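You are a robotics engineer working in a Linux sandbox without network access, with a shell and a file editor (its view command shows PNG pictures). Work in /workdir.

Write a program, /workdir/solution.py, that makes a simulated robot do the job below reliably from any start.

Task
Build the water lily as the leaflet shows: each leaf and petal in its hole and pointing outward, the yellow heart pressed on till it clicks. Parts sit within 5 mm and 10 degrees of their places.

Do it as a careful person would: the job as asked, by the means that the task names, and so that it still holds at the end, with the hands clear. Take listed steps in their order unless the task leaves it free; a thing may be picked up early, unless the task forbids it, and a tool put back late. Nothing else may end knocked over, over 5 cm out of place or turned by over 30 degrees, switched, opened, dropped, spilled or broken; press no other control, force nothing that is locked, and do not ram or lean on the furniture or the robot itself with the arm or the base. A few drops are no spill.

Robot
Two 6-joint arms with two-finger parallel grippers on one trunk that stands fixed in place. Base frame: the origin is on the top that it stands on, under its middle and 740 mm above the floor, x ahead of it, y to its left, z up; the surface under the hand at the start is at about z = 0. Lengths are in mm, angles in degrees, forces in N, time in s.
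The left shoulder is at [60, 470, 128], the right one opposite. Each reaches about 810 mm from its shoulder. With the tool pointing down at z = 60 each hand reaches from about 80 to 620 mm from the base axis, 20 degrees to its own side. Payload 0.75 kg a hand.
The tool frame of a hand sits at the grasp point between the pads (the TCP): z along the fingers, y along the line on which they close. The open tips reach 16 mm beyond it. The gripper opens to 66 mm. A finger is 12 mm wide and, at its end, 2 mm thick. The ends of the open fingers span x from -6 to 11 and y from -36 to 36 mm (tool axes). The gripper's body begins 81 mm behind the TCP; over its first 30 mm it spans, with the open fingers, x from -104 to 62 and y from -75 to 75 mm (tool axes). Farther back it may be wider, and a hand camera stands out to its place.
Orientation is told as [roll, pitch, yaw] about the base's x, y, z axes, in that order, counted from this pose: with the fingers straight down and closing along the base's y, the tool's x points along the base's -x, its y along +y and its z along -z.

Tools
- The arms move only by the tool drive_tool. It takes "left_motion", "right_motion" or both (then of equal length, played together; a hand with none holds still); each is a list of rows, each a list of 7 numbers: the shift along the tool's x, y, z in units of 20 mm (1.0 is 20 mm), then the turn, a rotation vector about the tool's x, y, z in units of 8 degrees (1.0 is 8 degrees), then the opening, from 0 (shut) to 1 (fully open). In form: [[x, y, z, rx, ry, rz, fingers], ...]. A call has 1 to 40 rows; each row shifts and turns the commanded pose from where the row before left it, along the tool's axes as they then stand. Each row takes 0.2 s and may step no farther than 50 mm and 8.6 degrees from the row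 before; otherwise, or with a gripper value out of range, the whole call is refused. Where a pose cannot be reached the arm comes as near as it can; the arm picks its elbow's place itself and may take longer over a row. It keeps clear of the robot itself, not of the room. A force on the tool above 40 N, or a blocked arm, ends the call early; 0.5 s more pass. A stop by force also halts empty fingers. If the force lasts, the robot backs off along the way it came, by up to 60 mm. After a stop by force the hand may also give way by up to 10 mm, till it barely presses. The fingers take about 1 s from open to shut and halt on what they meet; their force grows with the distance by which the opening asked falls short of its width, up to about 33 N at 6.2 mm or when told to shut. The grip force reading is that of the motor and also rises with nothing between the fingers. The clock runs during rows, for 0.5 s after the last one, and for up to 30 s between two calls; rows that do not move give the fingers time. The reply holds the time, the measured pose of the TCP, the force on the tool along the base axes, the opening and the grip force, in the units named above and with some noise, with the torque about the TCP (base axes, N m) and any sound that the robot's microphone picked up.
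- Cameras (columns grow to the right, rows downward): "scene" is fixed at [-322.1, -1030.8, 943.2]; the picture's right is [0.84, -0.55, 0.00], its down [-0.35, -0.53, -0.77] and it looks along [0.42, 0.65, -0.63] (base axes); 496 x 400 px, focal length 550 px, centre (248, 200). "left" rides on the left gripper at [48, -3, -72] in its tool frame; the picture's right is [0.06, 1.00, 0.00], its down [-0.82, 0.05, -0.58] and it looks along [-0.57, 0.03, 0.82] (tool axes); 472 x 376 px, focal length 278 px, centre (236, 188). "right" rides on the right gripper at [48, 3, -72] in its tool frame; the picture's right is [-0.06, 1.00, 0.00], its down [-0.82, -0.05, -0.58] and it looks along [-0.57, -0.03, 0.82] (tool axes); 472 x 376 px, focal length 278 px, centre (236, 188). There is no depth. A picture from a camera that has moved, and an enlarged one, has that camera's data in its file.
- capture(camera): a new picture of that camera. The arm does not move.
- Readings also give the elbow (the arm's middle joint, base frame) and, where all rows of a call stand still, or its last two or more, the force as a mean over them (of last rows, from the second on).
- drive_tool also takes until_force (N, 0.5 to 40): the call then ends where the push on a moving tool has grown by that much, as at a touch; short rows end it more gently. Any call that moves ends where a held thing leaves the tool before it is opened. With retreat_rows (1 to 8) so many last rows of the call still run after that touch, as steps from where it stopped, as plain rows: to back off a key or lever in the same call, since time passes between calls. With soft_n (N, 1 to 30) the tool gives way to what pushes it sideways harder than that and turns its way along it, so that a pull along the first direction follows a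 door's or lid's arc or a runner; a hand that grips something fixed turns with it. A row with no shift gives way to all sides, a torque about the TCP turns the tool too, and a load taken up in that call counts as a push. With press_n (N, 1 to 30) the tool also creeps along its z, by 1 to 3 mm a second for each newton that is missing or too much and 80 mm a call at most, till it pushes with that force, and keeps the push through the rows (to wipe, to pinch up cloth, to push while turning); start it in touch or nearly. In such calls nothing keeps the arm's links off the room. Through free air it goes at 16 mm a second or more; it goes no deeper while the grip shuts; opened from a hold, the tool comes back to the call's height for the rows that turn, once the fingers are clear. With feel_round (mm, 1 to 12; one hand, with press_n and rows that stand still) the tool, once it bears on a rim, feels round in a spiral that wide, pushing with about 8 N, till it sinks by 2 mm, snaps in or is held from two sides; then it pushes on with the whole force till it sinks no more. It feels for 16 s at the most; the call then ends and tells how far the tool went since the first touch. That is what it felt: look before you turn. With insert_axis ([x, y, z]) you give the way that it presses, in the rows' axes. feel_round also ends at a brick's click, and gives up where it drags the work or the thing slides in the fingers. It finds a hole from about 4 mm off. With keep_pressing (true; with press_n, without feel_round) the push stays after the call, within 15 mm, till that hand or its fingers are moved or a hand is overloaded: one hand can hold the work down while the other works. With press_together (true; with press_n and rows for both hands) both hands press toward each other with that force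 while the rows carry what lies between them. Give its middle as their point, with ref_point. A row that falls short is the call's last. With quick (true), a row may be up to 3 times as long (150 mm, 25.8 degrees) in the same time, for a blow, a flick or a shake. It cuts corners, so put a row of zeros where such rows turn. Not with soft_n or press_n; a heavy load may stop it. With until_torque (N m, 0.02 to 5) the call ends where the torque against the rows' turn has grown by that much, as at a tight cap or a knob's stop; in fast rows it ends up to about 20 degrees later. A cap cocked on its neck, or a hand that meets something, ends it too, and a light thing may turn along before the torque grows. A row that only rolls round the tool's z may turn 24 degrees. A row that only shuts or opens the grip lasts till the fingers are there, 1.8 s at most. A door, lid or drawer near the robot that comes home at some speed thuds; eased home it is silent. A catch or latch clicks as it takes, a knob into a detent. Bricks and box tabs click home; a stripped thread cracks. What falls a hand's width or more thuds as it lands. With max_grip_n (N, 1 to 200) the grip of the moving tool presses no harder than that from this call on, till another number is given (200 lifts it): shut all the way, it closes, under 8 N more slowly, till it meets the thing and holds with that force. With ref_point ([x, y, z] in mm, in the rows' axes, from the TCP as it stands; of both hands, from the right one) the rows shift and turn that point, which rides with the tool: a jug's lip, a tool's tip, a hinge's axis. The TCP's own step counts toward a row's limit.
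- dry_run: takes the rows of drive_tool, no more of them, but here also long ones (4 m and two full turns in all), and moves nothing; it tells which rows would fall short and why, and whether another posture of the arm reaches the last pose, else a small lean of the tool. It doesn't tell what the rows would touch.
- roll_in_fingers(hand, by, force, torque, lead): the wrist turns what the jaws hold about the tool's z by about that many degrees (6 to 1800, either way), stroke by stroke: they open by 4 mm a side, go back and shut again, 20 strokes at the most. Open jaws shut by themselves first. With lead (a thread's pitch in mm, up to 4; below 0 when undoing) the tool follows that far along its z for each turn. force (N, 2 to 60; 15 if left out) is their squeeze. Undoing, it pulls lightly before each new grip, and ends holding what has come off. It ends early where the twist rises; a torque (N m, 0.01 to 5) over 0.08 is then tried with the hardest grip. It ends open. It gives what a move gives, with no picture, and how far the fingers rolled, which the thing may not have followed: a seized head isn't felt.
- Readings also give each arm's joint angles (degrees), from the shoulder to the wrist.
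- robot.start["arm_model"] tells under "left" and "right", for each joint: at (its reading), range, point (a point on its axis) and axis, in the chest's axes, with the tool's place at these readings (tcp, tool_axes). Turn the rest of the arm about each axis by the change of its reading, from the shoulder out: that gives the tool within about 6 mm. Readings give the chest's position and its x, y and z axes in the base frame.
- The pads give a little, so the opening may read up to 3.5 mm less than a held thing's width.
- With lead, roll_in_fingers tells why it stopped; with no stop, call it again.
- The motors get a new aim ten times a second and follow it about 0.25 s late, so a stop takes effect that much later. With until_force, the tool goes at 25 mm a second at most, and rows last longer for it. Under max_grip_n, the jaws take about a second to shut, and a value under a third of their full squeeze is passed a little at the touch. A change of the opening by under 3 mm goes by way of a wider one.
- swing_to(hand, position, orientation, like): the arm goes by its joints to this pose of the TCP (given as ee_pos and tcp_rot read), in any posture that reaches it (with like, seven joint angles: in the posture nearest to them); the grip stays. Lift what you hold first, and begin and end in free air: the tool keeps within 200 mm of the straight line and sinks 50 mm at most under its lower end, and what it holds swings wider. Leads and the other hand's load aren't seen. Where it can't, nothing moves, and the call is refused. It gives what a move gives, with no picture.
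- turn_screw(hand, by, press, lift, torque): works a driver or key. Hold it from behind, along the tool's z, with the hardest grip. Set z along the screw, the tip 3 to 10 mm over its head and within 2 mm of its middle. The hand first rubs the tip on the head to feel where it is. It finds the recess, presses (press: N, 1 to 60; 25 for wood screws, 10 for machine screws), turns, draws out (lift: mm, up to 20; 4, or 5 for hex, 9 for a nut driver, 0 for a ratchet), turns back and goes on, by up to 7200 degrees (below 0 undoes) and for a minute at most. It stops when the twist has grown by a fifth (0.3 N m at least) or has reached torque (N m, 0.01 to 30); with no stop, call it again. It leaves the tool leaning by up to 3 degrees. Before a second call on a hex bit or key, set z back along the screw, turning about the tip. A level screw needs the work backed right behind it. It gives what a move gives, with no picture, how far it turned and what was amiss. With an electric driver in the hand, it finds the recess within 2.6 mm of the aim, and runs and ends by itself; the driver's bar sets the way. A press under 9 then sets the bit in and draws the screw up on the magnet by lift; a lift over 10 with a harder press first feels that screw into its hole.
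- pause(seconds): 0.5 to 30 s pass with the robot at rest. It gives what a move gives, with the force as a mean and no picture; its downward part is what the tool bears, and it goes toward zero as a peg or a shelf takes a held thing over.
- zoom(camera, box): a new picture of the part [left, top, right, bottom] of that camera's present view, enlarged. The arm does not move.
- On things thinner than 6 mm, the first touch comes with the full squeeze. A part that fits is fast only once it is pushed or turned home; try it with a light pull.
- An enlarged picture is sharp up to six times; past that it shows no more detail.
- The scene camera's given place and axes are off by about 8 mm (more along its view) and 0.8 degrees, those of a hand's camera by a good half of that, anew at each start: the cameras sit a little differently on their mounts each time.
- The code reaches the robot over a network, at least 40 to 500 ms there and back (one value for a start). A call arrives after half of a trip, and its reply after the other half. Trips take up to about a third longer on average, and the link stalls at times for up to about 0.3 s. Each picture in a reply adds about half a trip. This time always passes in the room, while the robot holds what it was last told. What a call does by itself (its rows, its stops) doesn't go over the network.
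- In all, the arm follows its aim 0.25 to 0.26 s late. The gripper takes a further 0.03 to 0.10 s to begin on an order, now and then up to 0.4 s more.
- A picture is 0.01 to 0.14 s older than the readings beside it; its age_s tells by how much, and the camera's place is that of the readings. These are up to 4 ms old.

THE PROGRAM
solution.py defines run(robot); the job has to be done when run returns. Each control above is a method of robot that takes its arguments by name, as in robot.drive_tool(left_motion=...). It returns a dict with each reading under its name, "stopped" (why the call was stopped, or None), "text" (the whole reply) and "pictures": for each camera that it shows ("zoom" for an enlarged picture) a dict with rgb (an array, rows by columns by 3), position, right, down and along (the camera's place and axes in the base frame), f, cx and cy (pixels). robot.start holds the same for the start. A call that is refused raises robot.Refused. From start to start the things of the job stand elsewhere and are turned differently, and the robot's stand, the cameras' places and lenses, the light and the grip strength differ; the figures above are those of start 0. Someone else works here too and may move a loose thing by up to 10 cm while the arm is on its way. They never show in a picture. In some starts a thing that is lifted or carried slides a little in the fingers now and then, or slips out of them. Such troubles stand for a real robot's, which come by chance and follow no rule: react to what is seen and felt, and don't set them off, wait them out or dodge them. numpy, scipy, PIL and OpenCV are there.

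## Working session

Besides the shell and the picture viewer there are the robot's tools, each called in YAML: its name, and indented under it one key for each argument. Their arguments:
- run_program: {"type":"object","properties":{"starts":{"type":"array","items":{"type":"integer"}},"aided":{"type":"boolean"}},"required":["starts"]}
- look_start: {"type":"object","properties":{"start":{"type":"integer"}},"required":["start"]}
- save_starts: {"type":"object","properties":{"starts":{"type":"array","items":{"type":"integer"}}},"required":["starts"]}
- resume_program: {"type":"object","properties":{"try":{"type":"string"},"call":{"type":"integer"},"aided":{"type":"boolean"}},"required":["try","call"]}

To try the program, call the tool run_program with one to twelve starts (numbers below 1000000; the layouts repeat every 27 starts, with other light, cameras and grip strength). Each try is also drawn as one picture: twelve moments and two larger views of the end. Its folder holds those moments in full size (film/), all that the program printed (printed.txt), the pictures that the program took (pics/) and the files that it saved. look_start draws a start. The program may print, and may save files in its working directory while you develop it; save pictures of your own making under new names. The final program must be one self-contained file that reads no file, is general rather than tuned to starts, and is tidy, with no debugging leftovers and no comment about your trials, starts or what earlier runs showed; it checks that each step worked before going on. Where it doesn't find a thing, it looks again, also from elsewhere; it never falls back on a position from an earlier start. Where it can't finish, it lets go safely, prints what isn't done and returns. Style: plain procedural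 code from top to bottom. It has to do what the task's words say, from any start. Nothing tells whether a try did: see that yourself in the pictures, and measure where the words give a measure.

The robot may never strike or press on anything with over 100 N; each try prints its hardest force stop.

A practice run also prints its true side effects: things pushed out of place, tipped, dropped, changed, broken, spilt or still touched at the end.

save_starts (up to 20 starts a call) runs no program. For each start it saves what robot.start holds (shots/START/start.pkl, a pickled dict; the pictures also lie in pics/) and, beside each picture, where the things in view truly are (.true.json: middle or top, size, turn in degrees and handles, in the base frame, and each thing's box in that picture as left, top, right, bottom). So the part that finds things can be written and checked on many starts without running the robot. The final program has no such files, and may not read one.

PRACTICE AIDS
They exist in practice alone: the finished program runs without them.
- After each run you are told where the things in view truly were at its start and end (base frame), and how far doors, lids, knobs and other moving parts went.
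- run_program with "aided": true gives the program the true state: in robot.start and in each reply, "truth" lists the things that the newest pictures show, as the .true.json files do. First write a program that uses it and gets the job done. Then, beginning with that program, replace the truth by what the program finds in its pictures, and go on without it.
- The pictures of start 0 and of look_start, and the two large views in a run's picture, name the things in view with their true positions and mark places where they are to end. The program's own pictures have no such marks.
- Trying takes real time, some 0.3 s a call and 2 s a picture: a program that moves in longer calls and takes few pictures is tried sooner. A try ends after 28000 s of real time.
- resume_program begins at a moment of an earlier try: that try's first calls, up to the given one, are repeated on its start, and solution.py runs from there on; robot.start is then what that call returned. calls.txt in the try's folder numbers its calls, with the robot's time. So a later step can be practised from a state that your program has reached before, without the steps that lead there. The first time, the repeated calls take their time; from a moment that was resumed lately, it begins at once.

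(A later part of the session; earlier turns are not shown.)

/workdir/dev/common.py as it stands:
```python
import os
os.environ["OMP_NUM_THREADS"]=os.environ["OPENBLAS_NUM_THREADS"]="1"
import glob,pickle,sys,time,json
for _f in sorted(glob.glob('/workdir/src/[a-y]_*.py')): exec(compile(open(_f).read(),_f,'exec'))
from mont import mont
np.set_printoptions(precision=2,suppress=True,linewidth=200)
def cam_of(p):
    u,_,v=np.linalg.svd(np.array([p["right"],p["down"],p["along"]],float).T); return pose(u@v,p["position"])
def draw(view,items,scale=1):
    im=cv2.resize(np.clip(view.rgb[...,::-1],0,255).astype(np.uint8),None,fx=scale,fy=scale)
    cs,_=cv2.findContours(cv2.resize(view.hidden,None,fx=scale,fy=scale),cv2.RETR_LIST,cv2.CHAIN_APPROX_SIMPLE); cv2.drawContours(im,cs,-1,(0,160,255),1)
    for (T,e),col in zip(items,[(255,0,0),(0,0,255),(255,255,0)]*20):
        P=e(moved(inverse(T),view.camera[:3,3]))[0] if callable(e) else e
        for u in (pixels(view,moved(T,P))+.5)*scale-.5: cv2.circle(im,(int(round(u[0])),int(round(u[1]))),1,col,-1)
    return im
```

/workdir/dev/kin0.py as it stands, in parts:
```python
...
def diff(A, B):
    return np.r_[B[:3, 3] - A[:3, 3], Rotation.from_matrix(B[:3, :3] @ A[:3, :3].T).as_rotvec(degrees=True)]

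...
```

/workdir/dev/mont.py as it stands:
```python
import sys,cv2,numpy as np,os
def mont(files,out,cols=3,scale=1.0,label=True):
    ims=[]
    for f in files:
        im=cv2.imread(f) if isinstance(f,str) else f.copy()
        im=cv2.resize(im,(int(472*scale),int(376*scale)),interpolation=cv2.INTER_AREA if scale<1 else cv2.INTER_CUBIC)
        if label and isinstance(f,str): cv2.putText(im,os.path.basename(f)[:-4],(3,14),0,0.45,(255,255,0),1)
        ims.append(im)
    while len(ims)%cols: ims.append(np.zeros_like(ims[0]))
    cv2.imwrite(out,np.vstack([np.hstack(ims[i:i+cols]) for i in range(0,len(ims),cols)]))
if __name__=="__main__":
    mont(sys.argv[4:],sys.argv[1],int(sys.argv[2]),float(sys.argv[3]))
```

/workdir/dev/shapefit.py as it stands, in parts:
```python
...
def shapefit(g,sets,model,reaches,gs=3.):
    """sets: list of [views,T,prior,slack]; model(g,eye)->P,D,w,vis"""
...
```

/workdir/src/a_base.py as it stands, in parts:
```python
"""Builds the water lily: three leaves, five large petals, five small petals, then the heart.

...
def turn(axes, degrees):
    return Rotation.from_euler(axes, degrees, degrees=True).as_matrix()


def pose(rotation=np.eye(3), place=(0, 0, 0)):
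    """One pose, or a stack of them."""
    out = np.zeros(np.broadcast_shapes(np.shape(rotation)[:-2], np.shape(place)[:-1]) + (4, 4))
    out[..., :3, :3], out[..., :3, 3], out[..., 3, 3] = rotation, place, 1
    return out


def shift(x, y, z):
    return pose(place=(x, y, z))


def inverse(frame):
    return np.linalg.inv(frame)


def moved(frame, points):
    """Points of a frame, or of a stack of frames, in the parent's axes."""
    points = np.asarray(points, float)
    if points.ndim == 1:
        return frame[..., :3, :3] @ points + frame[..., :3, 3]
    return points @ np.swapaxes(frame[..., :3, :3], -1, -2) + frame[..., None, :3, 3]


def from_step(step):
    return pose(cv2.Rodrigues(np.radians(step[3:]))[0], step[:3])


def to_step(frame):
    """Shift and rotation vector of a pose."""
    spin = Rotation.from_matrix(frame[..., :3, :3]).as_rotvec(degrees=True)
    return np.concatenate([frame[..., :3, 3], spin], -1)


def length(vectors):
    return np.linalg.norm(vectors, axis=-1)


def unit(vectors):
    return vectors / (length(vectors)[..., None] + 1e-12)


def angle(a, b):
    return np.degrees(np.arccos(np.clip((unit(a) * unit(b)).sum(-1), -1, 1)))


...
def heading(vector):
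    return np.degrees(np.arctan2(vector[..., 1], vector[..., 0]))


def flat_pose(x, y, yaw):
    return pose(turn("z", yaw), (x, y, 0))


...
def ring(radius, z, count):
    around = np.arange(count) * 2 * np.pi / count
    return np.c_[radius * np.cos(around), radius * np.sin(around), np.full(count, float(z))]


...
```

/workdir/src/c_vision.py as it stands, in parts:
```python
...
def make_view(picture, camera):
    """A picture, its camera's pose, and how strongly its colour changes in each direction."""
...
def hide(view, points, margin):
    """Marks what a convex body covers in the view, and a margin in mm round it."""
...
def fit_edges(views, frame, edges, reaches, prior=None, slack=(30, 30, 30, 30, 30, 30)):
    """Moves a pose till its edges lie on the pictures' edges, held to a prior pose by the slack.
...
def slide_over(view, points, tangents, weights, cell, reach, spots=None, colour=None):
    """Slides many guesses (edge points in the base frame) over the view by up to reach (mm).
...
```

```bash
cd /workdir/src; cat > b_models.py <<'EOF'
# ---------------------------------------------------------------- the shapes of the kit
# A leaf's or petal's frame lies where its peg meets its block: z up the block, y along the blade.
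# The heart's frame lies in the middle of its foot, the pad's and a board's on the table.

BLOCK_HALF, BLOCK_HEIGHT, BEVEL = 6.1, 14.2, 1.2
PEG_HALF, PEG_LENGTH, PEG_TAPER = 4.3, 13.5, 1.9
# Height of the blade's plane over the frame's origin, its slope, and half of its outline.
#BLADES
#END
HEART_STEM = [(8.2, 0.0), (8.8, 0.8), (8.8, 17.0)]
HEART_HEAD = [(9.0, 17.0), (13.2, 20.0), (13.2, 30.0), (9.0, 35.0)]
PAD_RADIUS, PAD_TOP, TIER_RADIUS, TIER_TOP, PIN_RADIUS, PIN_TOP = 79.0, 20.0, 38.0, 33.0, 3.9, 45.0
# The leaflet's steps in order: kind, then radius, height and directions of its places on the pad.
STEPS = [("leaf", 66.0, PAD_TOP, (0, 144, 216)),
         ("large petal", 50.0, PAD_TOP, (36, 108, 180, 252, 324)),
         ("small petal", 26.5, TIER_TOP, (0, 72, 144, 216, 288)),
         ("heart", 0.0, TIER_TOP, (0,))]
SEATS = [(kind, pose(turn("z", direction - 90)) @ shift(0, radius, z))
         for kind, radius, z, directions in STEPS for direction in directions]
BOARD_HALF, BOARD_TOP, SOCKET_HALF, SOCKET_TOP = np.array([120.0, 110.0]), 8.0, 14.0, 23.0
SOCKETS = {"petal board": [(-82, -90), (0, -90), (82, -90), (-41, 28), (41, 28)],
           "leaf board": [(x, y) for x in (-93, -31, 31, 93) for y in (-90, 25)]}


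def line_edges(lines, count):
    """Edge points, tangents and weights along straight lines given by their ends."""
    lines = np.array(lines, float)
    run = lines[:, 1] - lines[:, 0]
    points = lines[:, None, 0] + run[:, None] * ((np.arange(count) + 0.7) / (count + 0.4))[:, None]
    return points.reshape(-1, 3), np.repeat(unit(run), count, 0), np.ones(len(lines) * count)


def ring_edges(radius, z, count):
    points = ring(radius, z, count)
    return points, np.c_[-points[:, 1], points[:, 0], np.zeros(count)] / radius, np.ones(count)


def rectangle(frame, half_x, half_y):
    corners = moved(frame, np.array([[1, 1, 0], [-1, 1, 0], [-1, -1, 0], [1, -1, 0]]) * [half_x, half_y, 0])
    return list(zip(corners, np.roll(corners, 1, 0)))


def joined(*edge_sets):
    return tuple(np.concatenate(column) for column in zip(*edge_sets))


def only(edges, keep, weight=1.0):
    return edges[0][keep], edges[1][keep], edges[2][keep] * weight


def behind_box(points, eye, low, high):
    """Whether a box lies between each point and the eye."""
    way = eye - points + 1e-9
    a, b = (low - points) / way, (high - points) / way
    return np.maximum(np.minimum(a, b).max(1), 0) < np.maximum(a, b).min(1)


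def behind_drum(points, eye, radius, top):
    """Whether an upright drum round the origin lies between each point and the eye."""
    way = (eye - points)[:, :2]
    last = np.maximum(top - points[:, 2], 0) / np.maximum(eye[2] - points[:, 2], 1)
    nearest = np.clip(-(points[:, :2] * way).sum(1) / (way * way + 1e-9).sum(1), 0, last)
    return (last > 0) & (length(points[:, :2] + nearest[:, None] * way) < radius)


@lru_cache
def cube_edges():
    """Points on a unit cube's edges, with the edge's direction and its two faces' normals."""
    axes = np.eye(3)
    rows = [(t * axes[i] + a * axes[i - 1] + b * axes[i - 2], axes[i], a * axes[i - 1], b * axes[i - 2])
            for i in range(3) for a in (-1, 1) for b in (-1, 1) for t in (-0.75, -0.25, 0.25, 0.75)]
    return [np.array(column) for column in zip(*rows)]


def box_edges(low, high, bevel, eye):
    """A bevelled box's edges as the eye sees them; those of its outline count most."""
    points, tangents, face_a, face_b = cube_edges()
    points = (low + high) / 2 + points * ((high - low) / 2 - bevel)
    sight = unit(eye - points)
    a, b = (sight * face_a).sum(1), (sight * face_b).sum(1)
    outline = (a > 0) != (b > 0)
    out = np.where(outline[:, None], abs(b)[:, None] * face_a + abs(a)[:, None] * face_b, face_a + face_b)
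    edges = points + bevel * unit(out), tangents, np.where(outline, 1.0, 0.5)
    return only(edges, outline | (np.minimum(a, b) > 0.15))


@lru_cache
def blade(kind):
    """The blade's frame and its outline, flat in that frame and in the part's frame."""
    height, slope, half = BLADES[kind]
    frame = pose(turn("x", slope), (0, 0, height))
    flat = np.vstack([np.array(half)[::-1] * [-1, 1], half])
    outline = moved(frame, np.c_[flat, np.zeros(len(flat))])
    return Record(frame=frame, half=np.array(half)[::-1], outline=outline, tangents=unit(np.gradient(outline, axis=0)))


def petal_edges(kind, eye):
    """The edges of a leaf or petal that can be seen from the eye."""
    sheet = blade(kind)
    low, high = np.array([-BLOCK_HALF, -BLOCK_HALF, 0]), np.array([BLOCK_HALF, BLOCK_HALF, BLOCK_HEIGHT])
    peg_low, peg_high = np.array([-PEG_HALF, -PEG_HALF, PEG_TAPER - PEG_LENGTH]), np.array([PEG_HALF, PEG_HALF, 0])
    peg = box_edges(peg_low, peg_high, 0.1, eye)
    solid = joined(box_edges(low, high, BEVEL, eye), only(peg, ~behind_box(peg[0], eye, low - 0.3, high + 0.3), 0.8))
    points = (solid[0] - sheet.frame[:3, 3]) @ sheet.frame[:3, :3]
    seen_from = (eye - sheet.frame[:3, 3]) @ sheet.frame[:3, :3]
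    share = points[:, 2] / (points[:, 2] - seen_from[2] + 1e-9)
    cross = points + share[:, None] * (seen_from - points)
    covered = (share > 0) & (abs(cross[:, 0]) < np.interp(cross[:, 1], *sheet.half.T[::-1], left=0, right=0))
    rim = sheet.outline, sheet.tangents, np.ones(len(sheet.outline))
    free = ~behind_box(rim[0], eye, low - 0.3, high + 0.3) & ~behind_box(rim[0], eye, peg_low, peg_high)
    return joined(only(solid, ~covered), only(rim, free, min(1, 0.4 + 2 * abs(unit(seen_from)[2]))))


@lru_cache
def heart_bodies():
    return [np.vstack([ring(radius, z, 40) for radius, z in profile]) for profile in (HEART_STEM, HEART_HEAD)]


def heart_edges(eye):
    """The heart's outline as the eye sees it, and the near side of its head's upper rim."""
    sight = unit(eye - [0, 0, 20])
    across = unit(np.cross(sight, [0.01, 0.013, 1]))
    axes = np.array([across, np.cross(sight, across)]).T

    def flat(points):
        return np.float32(100 * (points - eye) @ axes / ((eye - points) @ sight)[:, None])

    loops = [body[cv2.convexHull(flat(body), returnPoints=False)[:, 0]] for body in heart_bodies()]
    rim = ring_edges(*HEART_HEAD[2], 36)
    found = [only(rim, (rim[0][:, :2] @ sight[:2] > 3) & (sight[2] > 0), 0.4)]
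    for loop, other in zip(loops, loops[::-1]):
        loop = np.vstack([loop, loop[:1]])
        run = np.r_[0, np.cumsum(length(np.diff(loop @ axes, axis=0)))]
        at = np.arange(0.5, run[-1] - 0.5, 1.7)
        before, after = (np.stack([np.interp(at + d, run, axis) for axis in loop.T], 1) for d in (-0.4, 0.4))
        free = [cv2.pointPolygonTest(flat(other), point.tolist(), True) < -0.3 for point in flat(after)]
        found.append(only(((before + after) / 2, unit(after - before), np.ones(len(at))), np.array(free)))
    return joined(*found)


def part_edges(kind):
    return heart_edges if kind == "heart" else lambda eye: petal_edges(kind, eye)


def pad_edges(filled):
    """The pad's edges, without the holes that are filled."""
    holes = [line for seat, (kind, frame) in enumerate(SEATS) if kind != "heart" and seat not in filled
             for line in rectangle(frame, 4.68, 4.68)]
    fixed = [line_edges(holes, 4)] if holes else []

    def edges(eye):
        found = list(fixed)
        for radius, z, side, weight in ((PAD_RADIUS, 0.3, 1, 0.4), (PAD_RADIUS - 0.1, PAD_TOP - 1.4, -1, 0.6),
                                        (TIER_RADIUS, PAD_TOP, 1, 0.2), (TIER_RADIUS - 0.1, TIER_TOP - 1.4, 0, 0.3)):
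            rim = ring_edges(radius, z, 90)
            facing = (unit(eye - rim[0])[:, :2] * rim[0][:, :2]).sum(1) / radius
            found.append(only(rim, (side * facing >= 0) & (facing > -0.7), weight))
        found = joined(*found)
        covered = behind_drum(found[0], eye, TIER_RADIUS - 0.5, TIER_TOP - 0.5)
        return only(found, ~covered & ~behind_drum(found[0], eye, PIN_RADIUS + 0.5, PIN_TOP))
    return edges


def board_edges(name):
    """A board's outline and the tops of its sockets."""
    tops = line_edges([line for x, y in SOCKETS[name]
                       for line in rectangle(shift(x, y, SOCKET_TOP), SOCKET_HALF, SOCKET_HALF)], 3)
    rim = line_edges(rectangle(shift(0, 0, BOARD_TOP), *BOARD_HALF), 16)
    outward = np.sign(rim[0]) * (abs(rim[0]) > np.r_[BOARD_HALF - 0.1, 99])

    def edges(eye):
        facing = ((eye - rim[0]) * outward).sum(1) > 0
        return joined(tops, (rim[0] - np.outer(facing, BOARD_TOP * UP), rim[1], np.where(facing, 0.5, 1)))
    return edges


EOF
cat > d_arm.py <<'EOF'
# ---------------------------------------------------------------- the arms
# Six joint angles: waist, shoulder, elbow, forearm roll, wrist pitch, wrist roll, all counted as
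# the right arm counts them.

UPPER_ARM, FOREARM, HAND = np.array([59.55, 0.0, 300.0]), 300.0, 199.8
JOINT_LOW, JOINT_HIGH = np.array([-175, -104, 12, -175, -105, -175]), np.array([175, 70, 178, 175, 126, 175])
DOWN = np.diag([-1.0, 1.0, -1.0])
FINGER_TIP = np.array([4.1, 0.0, 16.1])


def finger_edges(opening):
    """The outline of both fingers as their own camera sees it, in the tool frame."""
    lines = np.array([[(9.0, 1.57, 16.14), (16.2, 18.06, -20.4)], [(-0.84, -0.14, 16.14), (-20.0, 5.24, -36.0)],
                      [(9.0, -0.14, 16.14), (-0.84, -0.14, 16.14)]]) + [0, opening / 2, 0]
    return line_edges(np.vstack([lines, lines * [1, -1, 1]]), 12)


def hide_fingers(view, tool, opening):
    tip = [(9, -0.1, 16.2), (9, 1.6, 16.2), (-0.8, -0.1, 16.2), (19.2, 25.1, -36), (19.2, 5.2, -36),
           (-27, 6.8, -55), (-27, 30, -55)]
    root = [(25, 6, -42), (25, 45, -42), (19, 6, -34), (19, 45, -34), (-30, 7, -62), (-30, 45, -62),
            (25, 7, -66), (25, 45, -66)]
    for side in (-1, 1):
        for body in (tip, root):
            hide(view, moved(tool, (np.array(body) + [0, opening / 2, 0]) * [1, side, 1]), 0.5)


def links(shoulder, joints):
    """The frames at the six joints, and the tool's."""
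    joints = np.asarray(joints, float)
    frames, frame = [], pose(place=shoulder)
    for i, (axis, offset) in enumerate(zip("zyyxyx", ((0, 0, 0),) * 2 + (UPPER_ARM, (FOREARM, 0, 0)) + ((0, 0, 0),) * 2)):
        frame = frame @ pose(turn(axis, joints[..., i, None] - 90 * (i == 2)).reshape(joints.shape[:-1] + (3, 3)), offset)
        frames.append(frame)
    return frames + [frame @ pose(turn("y", 90), (HAND, 0, 0))]


def solve_joints(shoulder, tool):
    """Joint angles for a tool pose, or a stack of them; the elbow is straight where it is too far."""
    wrist = tool[..., :3, 3] - HAND * tool[..., :3, 2] - shoulder
    far, upper = length(wrist), length(UPPER_ARM)
    crook = 90 - heading(UPPER_ARM[[0, 2]])
    bend = np.degrees(np.arccos(np.clip((far ** 2 - upper ** 2 - FOREARM ** 2) / (2 * upper * FOREARM), -1, 1)))
    lift = np.degrees(np.arccos(np.clip((far ** 2 + upper ** 2 - FOREARM ** 2) / (2 * upper * far), -1, 1)))
    first = np.stack([heading(wrist), angle(wrist, UP) - lift - crook, bend + crook], -1)
    forearm = turn("ZY", np.stack([first[..., 0], first[..., 1] + first[..., 2] - 90], -1))
    rest = np.swapaxes(forearm, -1, -2) @ tool[..., :3, :3] @ turn("y", -90)
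    last = [np.arctan2(rest[..., 1, 0], -rest[..., 2, 0]), np.arccos(np.clip(rest[..., 0, 0], -1, 1)),
            np.arctan2(rest[..., 0, 1], rest[..., 0, 2])]
    return np.concatenate([first, np.degrees(np.stack(last, -1))], -1)


EOF
cd ../dev; cat > genblades.py <<'EOF'
import pickle,numpy as np,re,textwrap,sys
sc=float(sys.argv[1]) if len(sys.argv)>1 else 1
out="BLADES = {\n"
for k,name in (('leaf','leaf'),('large','large petal'),('small','small petal')):
    g,Ts,O,F=pickle.load(open(f'fit_{k}.pkl','rb')); F=F*sc
    s=np.r_[0,np.cumsum(np.linalg.norm(np.diff(F,axis=0),axis=1))]
    n=int(round(s[-1]/3.0)); t=(np.arange(n)+.5)/n*s[-1]
    P=np.array([np.interp(t,s,F[:,i]) for i in range(3)]).T
    a,b=np.polyfit(P[:,1],P[:,2],1); al=np.arctan(a)
    d=P[:,1]*np.cos(al)+(P[:,2]-b)*np.sin(al)
    body=" ".join(f"({x:.1f},_{y:.1f})," for x,y in zip(P[:,0],d))[:-1]+"]),"
    out+=f'    "{name}": ({b:.2f}, {np.degrees(al):.1f}, [\n'+textwrap.fill(body,112,initial_indent=' '*8,subsequent_indent=' '*8).replace('_',' ')+"\n"
out+="}\n"
t=open('../src/b_models.py').read()
open('../src/b_models.py','w').write(re.sub(r'#BLADES\n.*#END','#BLADES\n'+out+'#END',t,flags=re.S))
EOF
python3 genblades.py
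cat >> common.py <<'EOF'
SH={"left":np.array([60.,470,128]),"right":np.array([60.,-470,128])}
def qof(r,h): return np.delete(r[h+"_joint angles"],2)*([-1,1,1,-1,1,-1] if h=="left" else 1)
def rpose(r,h): return pose(turn("xyz",r[h+"_tcp_rot"])@DOWN,r[h+"_ee_pos"])
def mountfit(p,r,h):
    v=make_view(p,np.eye(4)); X=inverse(rpose(r,h))@cam_of(p); best=None; e=finger_edges(r[h+"_opening"])
    for dz in range(-12,13,4):
        T=shift(0,0,dz)@inverse(X); P,D,w=only(e,e[0][:,2]>-5)
        sc,sh=slide_over(v,moved(T,P)[None],(D@T[:3,:3].T)[None],w[None],1,14)
        f=fit_edges([v],shift(*sh[0])@T,lambda _:e,(3,3,2,2,1,1,.5),inverse(X),(5,5,5,.3,.3,.3))
        if best is None or f.share>best.share: best=f
    return inverse(best.pose)
EOF
cat > calib0.py <<'EOF'
from shapefit import *
obs=[]; ims=[]
for s in (7,13,20):
    L=[l for l in pickle.load(open(f'../runs/007_start{s}/log.pkl','rb')) if l['tag']!='gripper']
    for h in ('left','right'):
        LL=[l for l in L if l['hand']==h]; X=mountfit(LL[0]['pics'][0],LL[0]['r'],h)
        for l in LL:
            tool=rpose(l['r'],h); vs=[make_view(p,tool@X) for p in l['pics']]
            for v in vs: hide_fingers(v,tool,66)
            t=l['truth'][l['tag']]; ispad=l['tag']=='lily pad'; T0=flat_pose(*t['centre'][:2],t['yaw']-90*ispad)
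            e=pad_edges(()) if ispad else board_edges(l['tag'])
            P,D,w=e(moved(inverse(T0),vs[0].camera[:3,3])); ray=unit(T0[:3,3]-vs[0].camera[:3,3])
            G=np.array([shift(*(ray*d))@T0@pose(turn('z',a)) for a in (-6,-3,0,3,6) for d in (-20,-10,0,10,20)])
            sc,sh=slide_over(vs[0],moved(G,P),D@G[:,:3,:3].transpose(0,2,1),np.tile(w,(len(G),1)),2.5,50)
            fs=[fit_edges(vs,shift(*sh[i])@G[i],e,(6,6,4,4,3,2,2,1,1,.5,.5),T0,(30,30,30,4,4,4)) for i in np.argsort(-sc)[:4]]
            f=max(fs,key=lambda f:f.share)
            obs.append(dict(s=s,h=h,tag=l['tag'],r=l['r'],X=X,vs=vs,T=f.pose,T0=T0,share=f.share,H=f.firmness,cmd=l['T']))
        print(s,h,' '.join(o['tag'][:2]+'%.2f'%o['share'] for o in obs[-30:]))
for name,g in (('petal board',[82,-90,28,14,23,120,110]),('leaf board',[62,-90,25,14,23,120,110])):
    def model(g,eye):
        S=[(-g[0],g[1]),(0,g[1]),(g[0],g[1]),(-g[0]/2,g[2]),(g[0]/2,g[2])] if name[0]=='p' else [(x*g[0],y) for x in (-1.5,-.5,.5,1.5) for y in g[1:3]]
        tops=line_edges([l for x,y in S for l in rectangle(shift(x,y,g[4]),g[3],g[3])],3); rim=line_edges(rectangle(shift(0,0,7.7),120,110),16)
        facing=((eye-rim[0])*np.sign(rim[0])*(abs(rim[0])>[119.9,109.9,99])).sum(1)>0
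        return *joined(tops,rim),np.r_[np.ones(len(tops[0]),bool),~facing]
    sets=[[o['vs'],o['T'],o['T'],(30,30,30,4,4,4)] for o in obs if o['tag']==name]
    shapefit(g,sets,model,(5,4,3,3,2,2,1,1,1))
pickle.dump([{k:v for k,v in o.items() if k!='vs'}|{'cam':o['vs'][0].camera} for o in obs],open('obs0.pkl','wb'))
mont([draw(o['vs'][0],[(o['T'],pad_edges(()) if o['tag']=='lily pad' else board_edges(o['tag']))]) for o in obs[::23]],'../tmp/m.png',4,1)
EOF
time python3 calib0.py
```

```text
7 left pe0.72 pe0.65 li0.95 li0.95 pe0.59 li0.95 li0.96 pe0.68 pe0.36 pe0.56 pe0.65 pe0.52 pe0.60 li0.95 li0.96 pe0.53 li0.94 li0.95 pe0.33 pe0.36 li0.96 pe0.49 li0.45 li0.24 li0.26 li0.93 li0.95 li0.94 li0.22 pe0.60
7 right le0.26 le0.41 le0.46 li0.90 le0.45 le0.36 li0.91 le0.38 le0.41 le0.42 li0.91 le0.45 le0.39 li0.91 le0.36 le0.41 li0.92 le0.44 li0.89 le0.48 li0.91 le0.44 le0.46 le0.40 li0.91 li0.89 le0.42 le0.44 le0.29 le0.45
13 left pe0.67 li0.91 pe0.69 li0.93 pe0.73 pe0.55 pe0.70 li0.95 pe0.64 pe0.56 li0.95 pe0.60 li0.94 pe0.67 pe0.69 li0.94 pe0.74 pe0.62 pe0.65 pe0.73 li0.94 pe0.68 pe0.58 pe0.62 li0.95 pe0.62 pe0.64 pe0.66 li0.94 pe0.74
13 right le0.43 le0.69 le0.54 li0.92 le0.53 le0.50 pe0.78 le0.57 le0.54 le0.48 le0.55 li0.94 le0.48 le0.51 le0.52 le0.58 le0.53 le0.64 le0.46 le0.49 le0.48 li0.92 le0.59 le0.60 le0.54 le0.54 le0.59 li0.90 le0.55 le0.59
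20 left pe0.62 li0.90 pe0.68 li0.87 pe0.65 li0.90 li0.91 pe0.49 pe0.48 li0.88 li0.91 li0.89 pe0.69 pe0.67 pe0.66 li0.89 li0.90 li0.91 li0.87 li0.87 pe0.65 pe0.65 li0.85 pe0.53 li0.89 pe0.63 pe0.62 li0.90 li0.86 li0.88
20 right li0.92 le0.55 le0.39 le0.44 le0.43 li0.89 le0.56 le0.41 le0.55 le0.63 le0.48 le0.51 le0.53 le0.46 le0.46 le0.55 le0.49 le0.54 le0.45 le0.51 le0.52 le0.44 le0.54 le0.49 le0.49 le0.46 le0.55 le0.33 le0.44 le0.56
[ 80.16 -90.08  25.1   12.81  23.12 120.   110.  ] 
+- [0.09 0.1  0.1  0.02 0.16 3.   3.  ] med px 0.09975876297955846
[ 60.83 -90.32  21.18  13.21  22.27 120.   110.  ] 
+- [0.07 0.11 0.12 0.02 0.18 3.   3.  ] med px 0.3300118650347964
real	0m35.148s
user	0m31.593s
sys	0m2.307s
```

View /workdir/tmp/m.png

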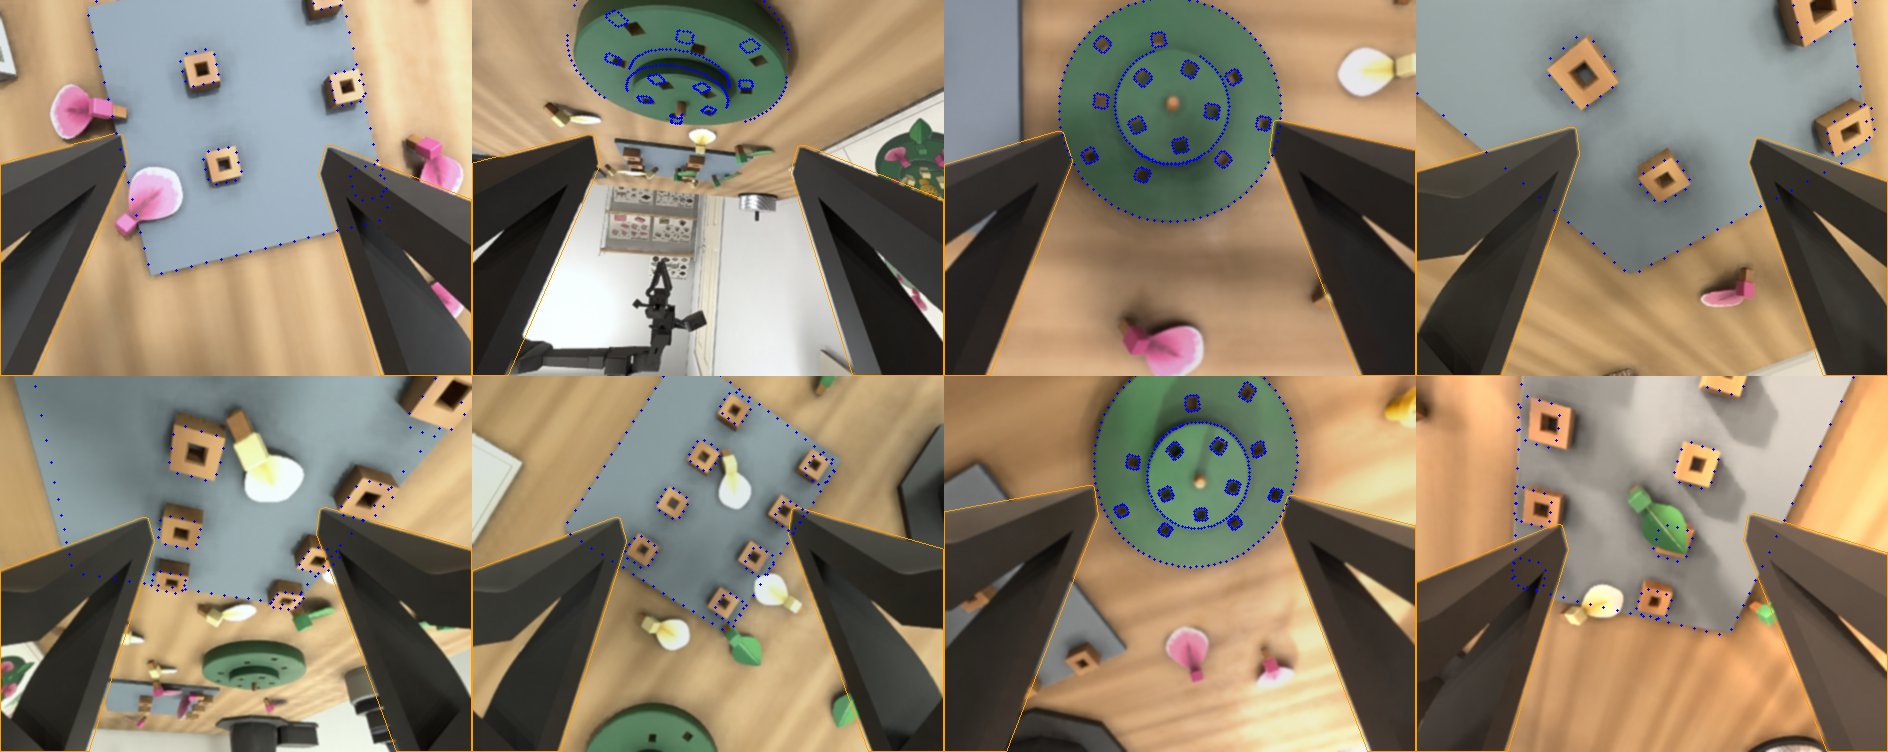

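```bash
cd /workdir/dev; python3 - <<'EOF'
t=open('../src/b_models.py').read()
t=t.replace("8.0, 14.0, 23.0","8.0, 12.8, 23.0").replace("[(-82, -90), (0, -90), (82, -90), (-41, 28), (41, 28)]","[(-80, -90), (0, -90), (80, -90), (-40, 25), (40, 25)]").replace("(-93, -31, 31, 93) for y in (-90, 25)","(-90, -30, 30, 90) for y in (-90, 20)")
open('../src/b_models.py','w').write(t)
EOF
sed -i "s/\[82,-90,28,14,/[80,-90,25,12.8,/; s/\[62,-90,25,14,/[60,-90,20,12.8,/; s/for a in (-6,-3,0,3,6) for d in (-20,-10,0,10,20)/for a in (-8,-4,0,4,8) for d in (-40,-30,-20,-10,0,10,20,30)/" calib0.py; python3 calib0.py | cut -c1-150
cat > calib1.py <<'EOF'
from common import *
O=[o for o in pickle.load(open('obs0.pkl','rb')) if o['share']>.65]
M=[(1,(20,0,206),.79),(2,(105,0,0),.32),(3,(-48,0,0),.41),(4,(47,0,0),.115),(5,(115,0,34),.6)]
def torque(q):
    F=links(np.zeros(3),q); tau=np.zeros(q.shape)
    for j,c,m in M:
        p=moved(F[j],np.array(c,float))
        for i in range(j+1):
            ax=F[i][...,:3,"xyz".index("zyyxyx"[i])]
            tau[...,i]+=(np.cross(p-F[i][...,:3,3],[0,0,-9.81e-3*m])*ax).sum(-1)
    return tau
for s in (7,13,20):
  for h in ('left','right'):
    oo=[o for o in O if o['s']==s and o['h']==h]
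    Q=np.array([solve_joints(SH[h],rpose(o['r'],h)) for o in oo]); Qr=np.array([qof(o['r'],h) for o in oo]); Qc=np.array([solve_joints(SH[h],o['cmd']) for o in oo])
    tau=torque(Q); Z=np.array([inverse(o['cam'])@o['T'] for o in oo]); X=oo[0]['X']
    tags=sorted({o['tag'] for o in oo}); ti=[tags.index(o['tag']) for o in oo]; T0=np.array([o['T0'] for o in oo])
    print('==',s,h,len(oo),'ik-read',(Q-Qr).std(0),'raw',np.sqrt((to_step(inverse(T0)@links(SH[h],Q)[-1]@X@Z)**2).mean(0)))
    for name,use in (('off',(1,0,0,0)),('off+flex',(1,1,0,0)),('off+flex+lash',(1,1,1,0)),('all+base',(1,1,1,1))):
        def res(x,raw=False):
            q=Q+x[:6]+use[1]*x[6:12]*tau+use[2]*x[12:18]*np.tanh(tau/.05)
            obj=np.array([flat_pose(*v) for v in x[30:].reshape(-1,3)])[ti]
            e=to_step(inverse(T0@obj)@shift(*SH[h])@from_step(x[24:30]*use[3])@links(np.zeros(3),q)[-1]@X@from_step(x[18:24])@Z)
            if raw: return e
            return np.r_[(e/[1,1,1,.25,.25,.25]).ravel(),x[:6]/2,x[6:12]/1,x[12:18]/.5,x[18:24]/[1,1,1,.3,.3,.3],x[24:30]/[3,3,3,1,1,1],x[30:]/.4]
        r=least_squares(res,np.zeros(30+3*len(tags)),loss='soft_l1'); x=r.x
        print(name.ljust(14),np.sqrt((res(x,1)**2).mean(0)),x[:6],x[7:12] if use[1] else '',x[13:18] if use[2] else '',x[18:30] if use[3] else '')
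    A=Q-Qc; print('track mean',A.mean(0),'std',A.std(0),'slope',np.array([np.polyfit(tau[:,i],A[:,i],1) for i in range(1,6)]).T.ravel())
EOF
python3 calib1.py | tr -s ' '
```

```text
7 left pe0.90 pe0.92 li0.95 li0.95 pe0.87 li0.95 li0.96 pe0.91 pe0.37 pe0.95 pe0.87 pe0.39 pe0.92 li0.95 li0.96 pe0.36 li0.94 li0.95 pe0.73 pe0.47 li0
7 right le0.33 le0.46 le0.69 li0.90 le0.56 le0.61 li0.91 le0.53 le0.45 le0.53 li0.91 le0.56 le0.32 li0.91 le0.27 le0.79 li0.92 le0.53 li0.89 le0.60 li
13 left pe0.86 li0.91 pe0.94 li0.93 pe0.94 pe0.82 pe0.95 li0.95 pe0.89 pe0.91 li0.95 pe0.83 li0.94 pe0.93 pe0.93 li0.94 pe0.96 pe0.89 pe0.89 pe0.89 li
13 right le0.73 le0.96 le0.68 li0.92 le0.79 le0.80 pe0.89 le0.79 le0.79 le0.83 le0.81 li0.94 le0.82 le0.79 le0.79 le0.84 le0.72 le0.84 le0.74 le0.75 l
20 left pe0.81 li0.90 pe0.78 li0.87 pe0.78 li0.90 li0.91 pe0.53 pe0.55 li0.88 li0.91 li0.89 pe0.72 pe0.82 pe0.79 li0.89 li0.90 li0.91 li0.87 li0.87 pe
20 right li0.92 le0.73 le0.48 le0.61 le0.71 li0.89 le0.64 le0.53 le0.79 le0.58 le0.72 le0.71 le0.61 le0.56 le0.77 le0.60 le0.72 le0.69 le0.67 le0.58 l
[ 80.15 -90.09  25.09  12.8   23.13 120.   110.  ] 
+- [0.09 0.1  0.1  0.02 0.16 3.   3.  ] med px 0.10350555837595429
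[ 60.16 -90.19  19.9   12.97  22.89 120.   110.  ] 
+- [0.05 0.1  0.08 0.02 0.14 3.   3.  ] med px 0.17157912831840755
== 7 left 23 ik-read [0.04 0.04 0.04 0.06 0.05 0.07] raw [21.08 11.77 7.23 1.24 5.21 2.77]
off [0.97 0.72 0.89 0.1 0.16 0.13] [ 0.55 -0.75 0.67 -4.05 -3.53 -1.11] 
off+flex [1.32 1.04 0.74 0.21 0.35 0.13] [ 0.34 -2.53 2.49 -4.06 -3.63 -1.1 ] [ 0.15 -0.21 1.21 0.58 -0.06] 
off+flex+lash [1.3 1.08 0.74 0.21 0.35 0.13] [ 0.33 -2.46 2.47 -4.06 -3.62 -1.1 ] [ 0.15 -0.23 0.82 0.69 -0. ] [-0.1 0.1 0.09 -0.03 -0.04] 
all+base [0.23 0.36 0.26 0.08 0.08 0.09] [ 0.74 -0.24 -0.39 -3.83 -3.21 -0.87] [ 0. 0.03 0.14 0.14 -0.01] [-0.01 -0.02 -0.01 -0.01 -0.04] [ -0.12 0.28 0.12 -0.02 0.01 -0. -12.35 5.34 -0.01 -0.15 0.32 0.18]
track mean [ 0.04 0.72 0.65 0.11 0.03 -0.01] std [0.24 0.47 0.42 0.23 0.19 0.39] slope [-0.04 0.36 0.89 0.6 1.17 0.91 -0.57 0.1 0.02 -0.02]
== 7 right 14 ik-read [0.03 0.05 0.07 0.05 0.05 0.06] raw [5.89 8.43 4.81 3.49 2.53 5.08]
off [0.76 0.4 0.52 0.13 0.12 0.05] [ 1.22 0.44 -0.15 -3.67 -0.41 -4.02] 
off+flex [0.63 0.44 0.5 0.13 0.14 0.05] [ 1.21 0.49 -0.36 -3.65 -0.42 -4.09] [-0. 0.05 -0.18 0.17 0.06] 
off+flex+lash [0.59 0.47 0.49 0.11 0.14 0.04] [ 1.21 0.47 -0.33 -3.63 -0.42 -4.11] [-0. 0.05 0.1 0.28 0.02] [ 0.03 -0.02 -0.07 -0.04 0.07] 
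all+base [0.16 0.16 0.13 0.07 0.04 0.04] [ 0.78 -0.11 0.31 -3.44 -0.45 -3.87] [0. 0. 0.36 0.25 0.02] [-0.01 0.02 -0.07 -0.06 0.08] [ 0.04 0.52 -0.03 0. 0.07 -0.01 -0.03 3.52 0.36 -0.32 -0.17 0.18]
track mean [-0.06 0.71 0.65 0.11 0.08 0.01] std [0.26 0.35 0.43 0.25 0.13 0.39] slope [-0. 0.69 0.88 0.23 -3.36 0.72 -1.73 0.09 0.06 0.05]
== 13 left 30 ik-read [0.05 0.05 0.06 0.07 0.07 0.06] raw [6.68 7.33 4.23 2.7 0.99 0.68]
off [0.59 0.73 1.41 0.2 0.16 0.08] [-1.43 0.29 -0.04 2.2 -2.01 -0.57] 
off+flex [0.52 0.66 0.84 0.17 0.15 0.07] [-1.42 -0.36 -0.51 2.21 -2.16 -0.66] [ 0.1 0.22 -0.21 -0.39 0.05] 
off+flex+lash [0.52 0.66 0.84 0.17 0.15 0.07] [-1.42 -0.34 -0.48 2.21 -2.16 -0.66] [ 0.1 0.22 -0.17 -0.41 0. ] [-0.02 -0.03 -0.01 0.01 0.02] 
all+base [0.24 0.18 0.25 0.06 0.05 0.05] [-0.46 0.55 -0.09 1.83 -2.07 -0.68] [ 0. 0.01 -0. 0.06 -0. ] [ 0.03 -0.01 -0. -0.02 0. ] [-0.11 0.18 -0.41 -0.19 -0.01 -0.01 -6.98 -1.49 0.63 0.21 -0.56 -0.11]
track mean [-0.02 0.68 0.55 0.07 -0.01 0.06] std [0.24 0.38 0.43 0.23 0.18 0.33] slope [-0.04 -0.3 0.69 0.42 3.01 0.86 1.55 0.04 -0.01 0.05]
== 13 right 30 ik-read [0.04 0.04 0.06 0.05 0.06 0.05] raw [5.31 3.46 2.57 0.93 1.25 1.75]
off [0.73 0.33 0.85 0.15 0.15 0.09] [ 0.08 0.42 -0.38 -1.19 0.75 2.04] 
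off+flex [0.57 0.38 0.73 0.13 0.13 0.07] [ 0.1 0.28 -0.32 -1.2 0.65 2.04] [ 0.03 0.01 -0.48 -0.06 0.06] 
off+flex+lash [0.58 0.37 0.73 0.13 0.13 0.07] [ 0.11 0.27 -0.31 -1.2 0.65 2.04] [ 0.03 0.01 -0.39 0.02 0.01] [ 0.02 -0.02 -0.02 -0.02 0.02] 
all+base [0.16 0.19 0.19 0.08 0.05 0.04] [ 0.16 0.48 0.23 -0.94 0.58 2.29] [-0. -0.05 -0.03 0.17 0.01] [ 0.03 0.01 0.02 -0.01 0.01] [-0.12 0.4 -0.33 -0.01 0.08 0.12 2.01 1. 0.94 -0.06 -0.55 0.04]
track mean [-0.02 0.64 0.5 -0.01 0.02 -0.01] std [0.26 0.33 0.37 0.26 0.18 0.38] slope [-0. 0.33 0.9 0.35 -5.12 0.65 -0.58 0.01 0.02 0. ]
== 20 left 28 ik-read [0.04 0.05 0.06 0.05 0.06 0.06] raw [10.93 9.79 5.45 2.59 2.97 2.35]
off [0.35 0.39 0.69 0.24 0.13 0.06] [-1.68 0.4 -0.55 3.86 0.14 0.75] 
off+flex [0.28 0.43 0.64 0.21 0.11 0.08] [-1.7 0.24 -0.79 3.87 0.08 0.73] [ 0.03 0.09 -0.26 -0.06 -0.08] 
off+flex+lash [0.3 0.42 0.65 0.2 0.11 0.08] [-1.7 0.21 -0.78 3.87 0.08 0.73] [ 0.03 0.1 -0.22 0.14 -0. ] [ 0.01 -0.05 -0.01 -0.05 -0.03] 
all+base [0.23 0.2 0.34 0.13 0.1 0.05] [-0.99 0.42 -0.56 3.65 0.25 0.54] [-0.01 -0. -0.23 -0.04 -0. ] [ 0.03 -0.03 -0. -0.01 -0.03] [-0.09 0.39 -0.54 -0.04 -0.08 -0.03 -2. -2.24 -1.51 0.26 -0.31 -0.23]
track mean [ 0.02 0.75 0.54 -0.01 -0. 0.04] std [0.23 0.51 0.46 0.28 0.16 0.33] slope [ 0.1 0.24 1.1 0.45 -4.15 0.36 -0.25 0.01 0. 0.04]
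== 20 right 15 ik-read [0.04 0.04 0.07 0.04 0.07 0.05] raw [11.12 8.29 5.96 1.86 3.08 4.24]
off [1.68 1.33 1.74 0.19 0.16 0.09] [-0.67 -0.76 0.85 2.64 -1.14 -5.65] 
off+flex [1.56 1.27 1.71 0.2 0.16 0.09] [-0.68 -1.32 0.86 2.64 -1.21 -5.53] [ 0.07 0.06 0.33 -0.25 -0.04] 
off+flex+lash [1.41 1.24 1.83 0.19 0.15 0.08] [-0.68 -1.25 0.78 2.64 -1.26 -5.52] [ 0.07 0.08 0.65 -0.1 -0.01] [-0.07 0.05 -0.07 -0.04 -0.05] 
all+base [0.95 1.2 1.37 0.15 0.13 0.07] [-0.59 -0.01 -0.48 2.55 -1.18 -5.6 ] [ 0.02 0.23 0.75 -0.25 -0.01] [-0. -0.03 -0.12 -0.03 -0.07] [-0.32 0.74 -0.36 -0.05 0.29 0.14 -3.21 -3.04 1.15 0.34 -0.14 -0.14]
track mean [ 0.03 0.87 0.49 -0.07 -0.04 0.06] std [0.24 0.48 0.5 0.22 0.25 0.31] slope [-0.05 0.37 0.74 0.53 7.13 1.13 -0.77 -0.04 -0.03 -0.01]
```

```bash
cd /workdir; cat src/a_base.py src/d_arm.py > solution.py; cat >> solution.py <<'EOF'
import pickle
def run(robot):
    SH={"left":np.array([60.,470,128]),"right":np.array([60.,-470,128])}
    H=("left","right"); rng=np.random.default_rng(1); cmd={}; q={}; log=[]
    def read(r):
        for h in H: q[h]=solve_joints(SH[h],pose(turn("xyz",r[h+"_tcp_rot"])@DOWN,r[h+"_ee_pos"]))
    def send(paths,tag):
        rows={}
        for h in H:
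            rows[h+"_motion"]=[]
            for T in links(SH[h],np.array(paths[h]))[-1]:
                rows[h+"_motion"].append((to_step(inverse(cmd[h])@T)/[20,20,20,8,8,8]).tolist()+[1]); cmd[h]=T
        q0=dict(q); r=robot.drive_tool(**rows); read(r)
        log.append(dict(tag=tag,q0=q0,q=dict(q),paths=paths,r={k:v for k,v in r.items() if k not in("truth","text")}))
    b=np.array([0,.7,.58,0.03,0.05,0]); d=np.array([.27,.5,.52,.2,.17,.37])
    for P in ({"left":(350,100,80),"right":(300,-350,80)},{"left":(300,400,80),"right":(380,-20,80)}):
        for h in H:
            r=robot.swing_to(hand=h,position=list(P[h]),orientation=[0,0,0]); cmd[h]=pose(DOWN,P[h])
        read(r); home=dict(q)
        for i in range(70):
            n=2+i%2; paths={}
            for h in H:
                dq=rng.normal(0,.3,6)*rng.choice([.4,1,2])-.2*(q[h]-home[h]); g=q[h]+dq
                paths[h]=[g-b+d*np.sign(dq)]*n+[g-b]
            send(paths,f"pulse{n}")
        for i in range(16):
            paths={}
            for h in H:
                g=solve_joints(SH[h],pose(turn("xyz",rng.uniform(-8,8,3))@DOWN,np.array(P[h])+rng.uniform(-20,20,3)+[0,0,20])); dq=g-q[h]
                paths[h]=[q[h]+dq*t-b+d*np.sign(dq) for t in (.2,.45,.7,.9,1,1)+(1,)*(i%2)]+[g-b]
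            send(paths,f"big{i%2}")
            if i%4==0: send({h:[paths[h][-1]]*10 for h in H},"rest")
    pickle.dump(log,open("log.pkl","wb"))
EOF
```

```text
(no output)
```

run_program:
  starts: [5,17]
  aided: true

```text
start 5: the program ran to its end; ended at 303 s after 184 calls; force stops 0; side effects: none; picture: runs/008_start5/film.png
truly, at the start (base frame, mm): lily pad middle [239.0, -3.0, 23.0], turned -142.0 degrees; lily leaf middle [216.0, -461.0, 5.0], turned 84.0 degrees; lily leaf middle [377.0, -343.0, 20.0], turned 83.0 degrees; lily leaf middle [585.0, -290.0, 5.0], turned 170.0 degrees; large petal middle [310.0, 156.0, 8.0], turned -163.0 degrees; large petal middle [95.0, 227.0, 3.0], turned -42.0 degrees; large petal middle [416.0, 410.0, 4.0], turned -74.0 degrees; large petal middle [435.0, 176.0, 7.0], turned 71.0 degrees; large petal middle [330.0, 424.0, 3.0], turned -101.0 degrees; small petal middle [274.0, -156.0, 4.0], turned 92.0 degrees; small petal middle [425.0, -147.0, 8.0], turned 161.0 degrees; small petal middle [196.0, -337.0, 4.0], turned -156.0 degrees; small petal middle [411.0, -231.0, 12.0], turned -19.0 degrees; small petal middle [393.0, -417.0, 8.0], turned -42.0 degrees; lily heart middle [329.0, 251.0, 26.0], turned -15.0 degrees; petal board middle [345.0, 275.0, 12.0], turned -90.0 degrees
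truly, at the end (base frame, mm): lily pad middle [239.0, -3.0, 23.0], turned -142.0 degrees; lily leaf middle [216.0, -461.0, 5.0], turned 84.0 degrees; lily leaf middle [377.0, -343.0, 20.0], turned 83.0 degrees; lily leaf middle [585.0, -290.0, 5.0], turned 170.0 degrees; large petal middle [310.0, 156.0, 8.0], turned -163.0 degrees; large petal middle [95.0, 227.0, 3.0], turned -42.0 degrees; large petal middle [416.0, 410.0, 4.0], turned -74.0 degrees; large petal middle [435.0, 176.0, 7.0], turned 71.0 degrees; large petal middle [384.0, 451.0, 14.0], turned -2.0 degrees; small petal middle [274.0, -156.0, 4.0], turned 92.0 degrees; small petal middle [425.0, -147.0, 8.0], turned 161.0 degrees; small petal middle [196.0, -337.0, 4.0], turned -156.0 degrees; small petal middle [411.0, -231.0, 12.0], turned -19.0 degrees; small petal middle [393.0, -417.0, 8.0], turned -42.0 degrees; lily heart middle [329.0, 251.0, 26.0], turned -15.0 degrees; petal board middle [345.0, 275.0, 12.0], turned -90.0 degrees

start 17: the program ran to its end; ended at 290 s after 184 calls; force stops 0; side effects: none; picture: runs/008_start17/film.png
truly, at the start (base frame, mm): lily pad middle [359.0, 210.0, 23.0], turned -90.0 degrees; lily leaf middle [192.0, 217.0, 5.0], turned 158.0 degrees; lily leaf middle [169.0, -70.0, 5.0], turned 5.0 degrees; lily leaf middle [339.0, -274.0, 5.0], turned -87.0 degrees; large petal middle [129.0, 595.0, 3.0], turned 118.0 degrees; large petal middle [231.0, 524.0, 11.0], turned -16.0 degrees; large petal middle [553.0, 548.0, 3.0], turned -39.0 degrees; large petal middle [344.0, 563.0, 11.0], turned -56.0 degrees; large petal middle [200.0, 403.0, 3.0], turned -10.0 degrees; small petal middle [495.0, -115.0, 4.0], turned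 -135.0 degrees; small petal middle [468.0, 39.0, 4.0], turned 56.0 degrees; small petal middle [269.0, -273.0, 4.0], turned -113.0 degrees; small petal middle [178.0, -210.0, 4.0], turned 135.0 degrees; lily heart middle [476.0, 233.0, 18.0], turned 45.0 degrees; leaf board middle [345.0, -95.0, 12.0], turned -90.0 degrees; lily leaflet middle [615.0, 230.0, 133.0], turned -88.0 degrees
truly, at the end (base frame, mm): lily pad middle [359.0, 210.0, 23.0], turned -90.0 degrees; lily leaf middle [192.0, 217.0, 5.0], turned 158.0 degrees; lily leaf middle [169.0, -70.0, 5.0], turned 5.0 degrees; lily leaf middle [339.0, -274.0, 5.0], turned -87.0 degrees; large petal middle [129.0, 595.0, 3.0], turned 118.0 degrees; large petal middle [231.0, 524.0, 11.0], turned -16.0 degrees; large petal middle [553.0, 548.0, 3.0], turned -39.0 degrees; large petal middle [200.0, 403.0, 3.0], turned -10.0 degrees; small petal middle [495.0, -115.0, 4.0], turned -135.0 degrees; small petal middle [468.0, 39.0, 4.0], turned 56.0 degrees; small petal middle [269.0, -273.0, 4.0], turned -113.0 degrees; small petal middle [178.0, -210.0, 4.0], turned 135.0 degrees; lily heart middle [476.0, 233.0, 18.0], turned 45.0 degrees; petal board middle [345.0, 475.0, 12.0], turned -90.0 degrees; leaf board middle [343.0, -98.0, 12.0], turned -90.0 degrees; lily leaflet middle [615.0, 230.0, 133.0], turned -88.0 degrees
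```

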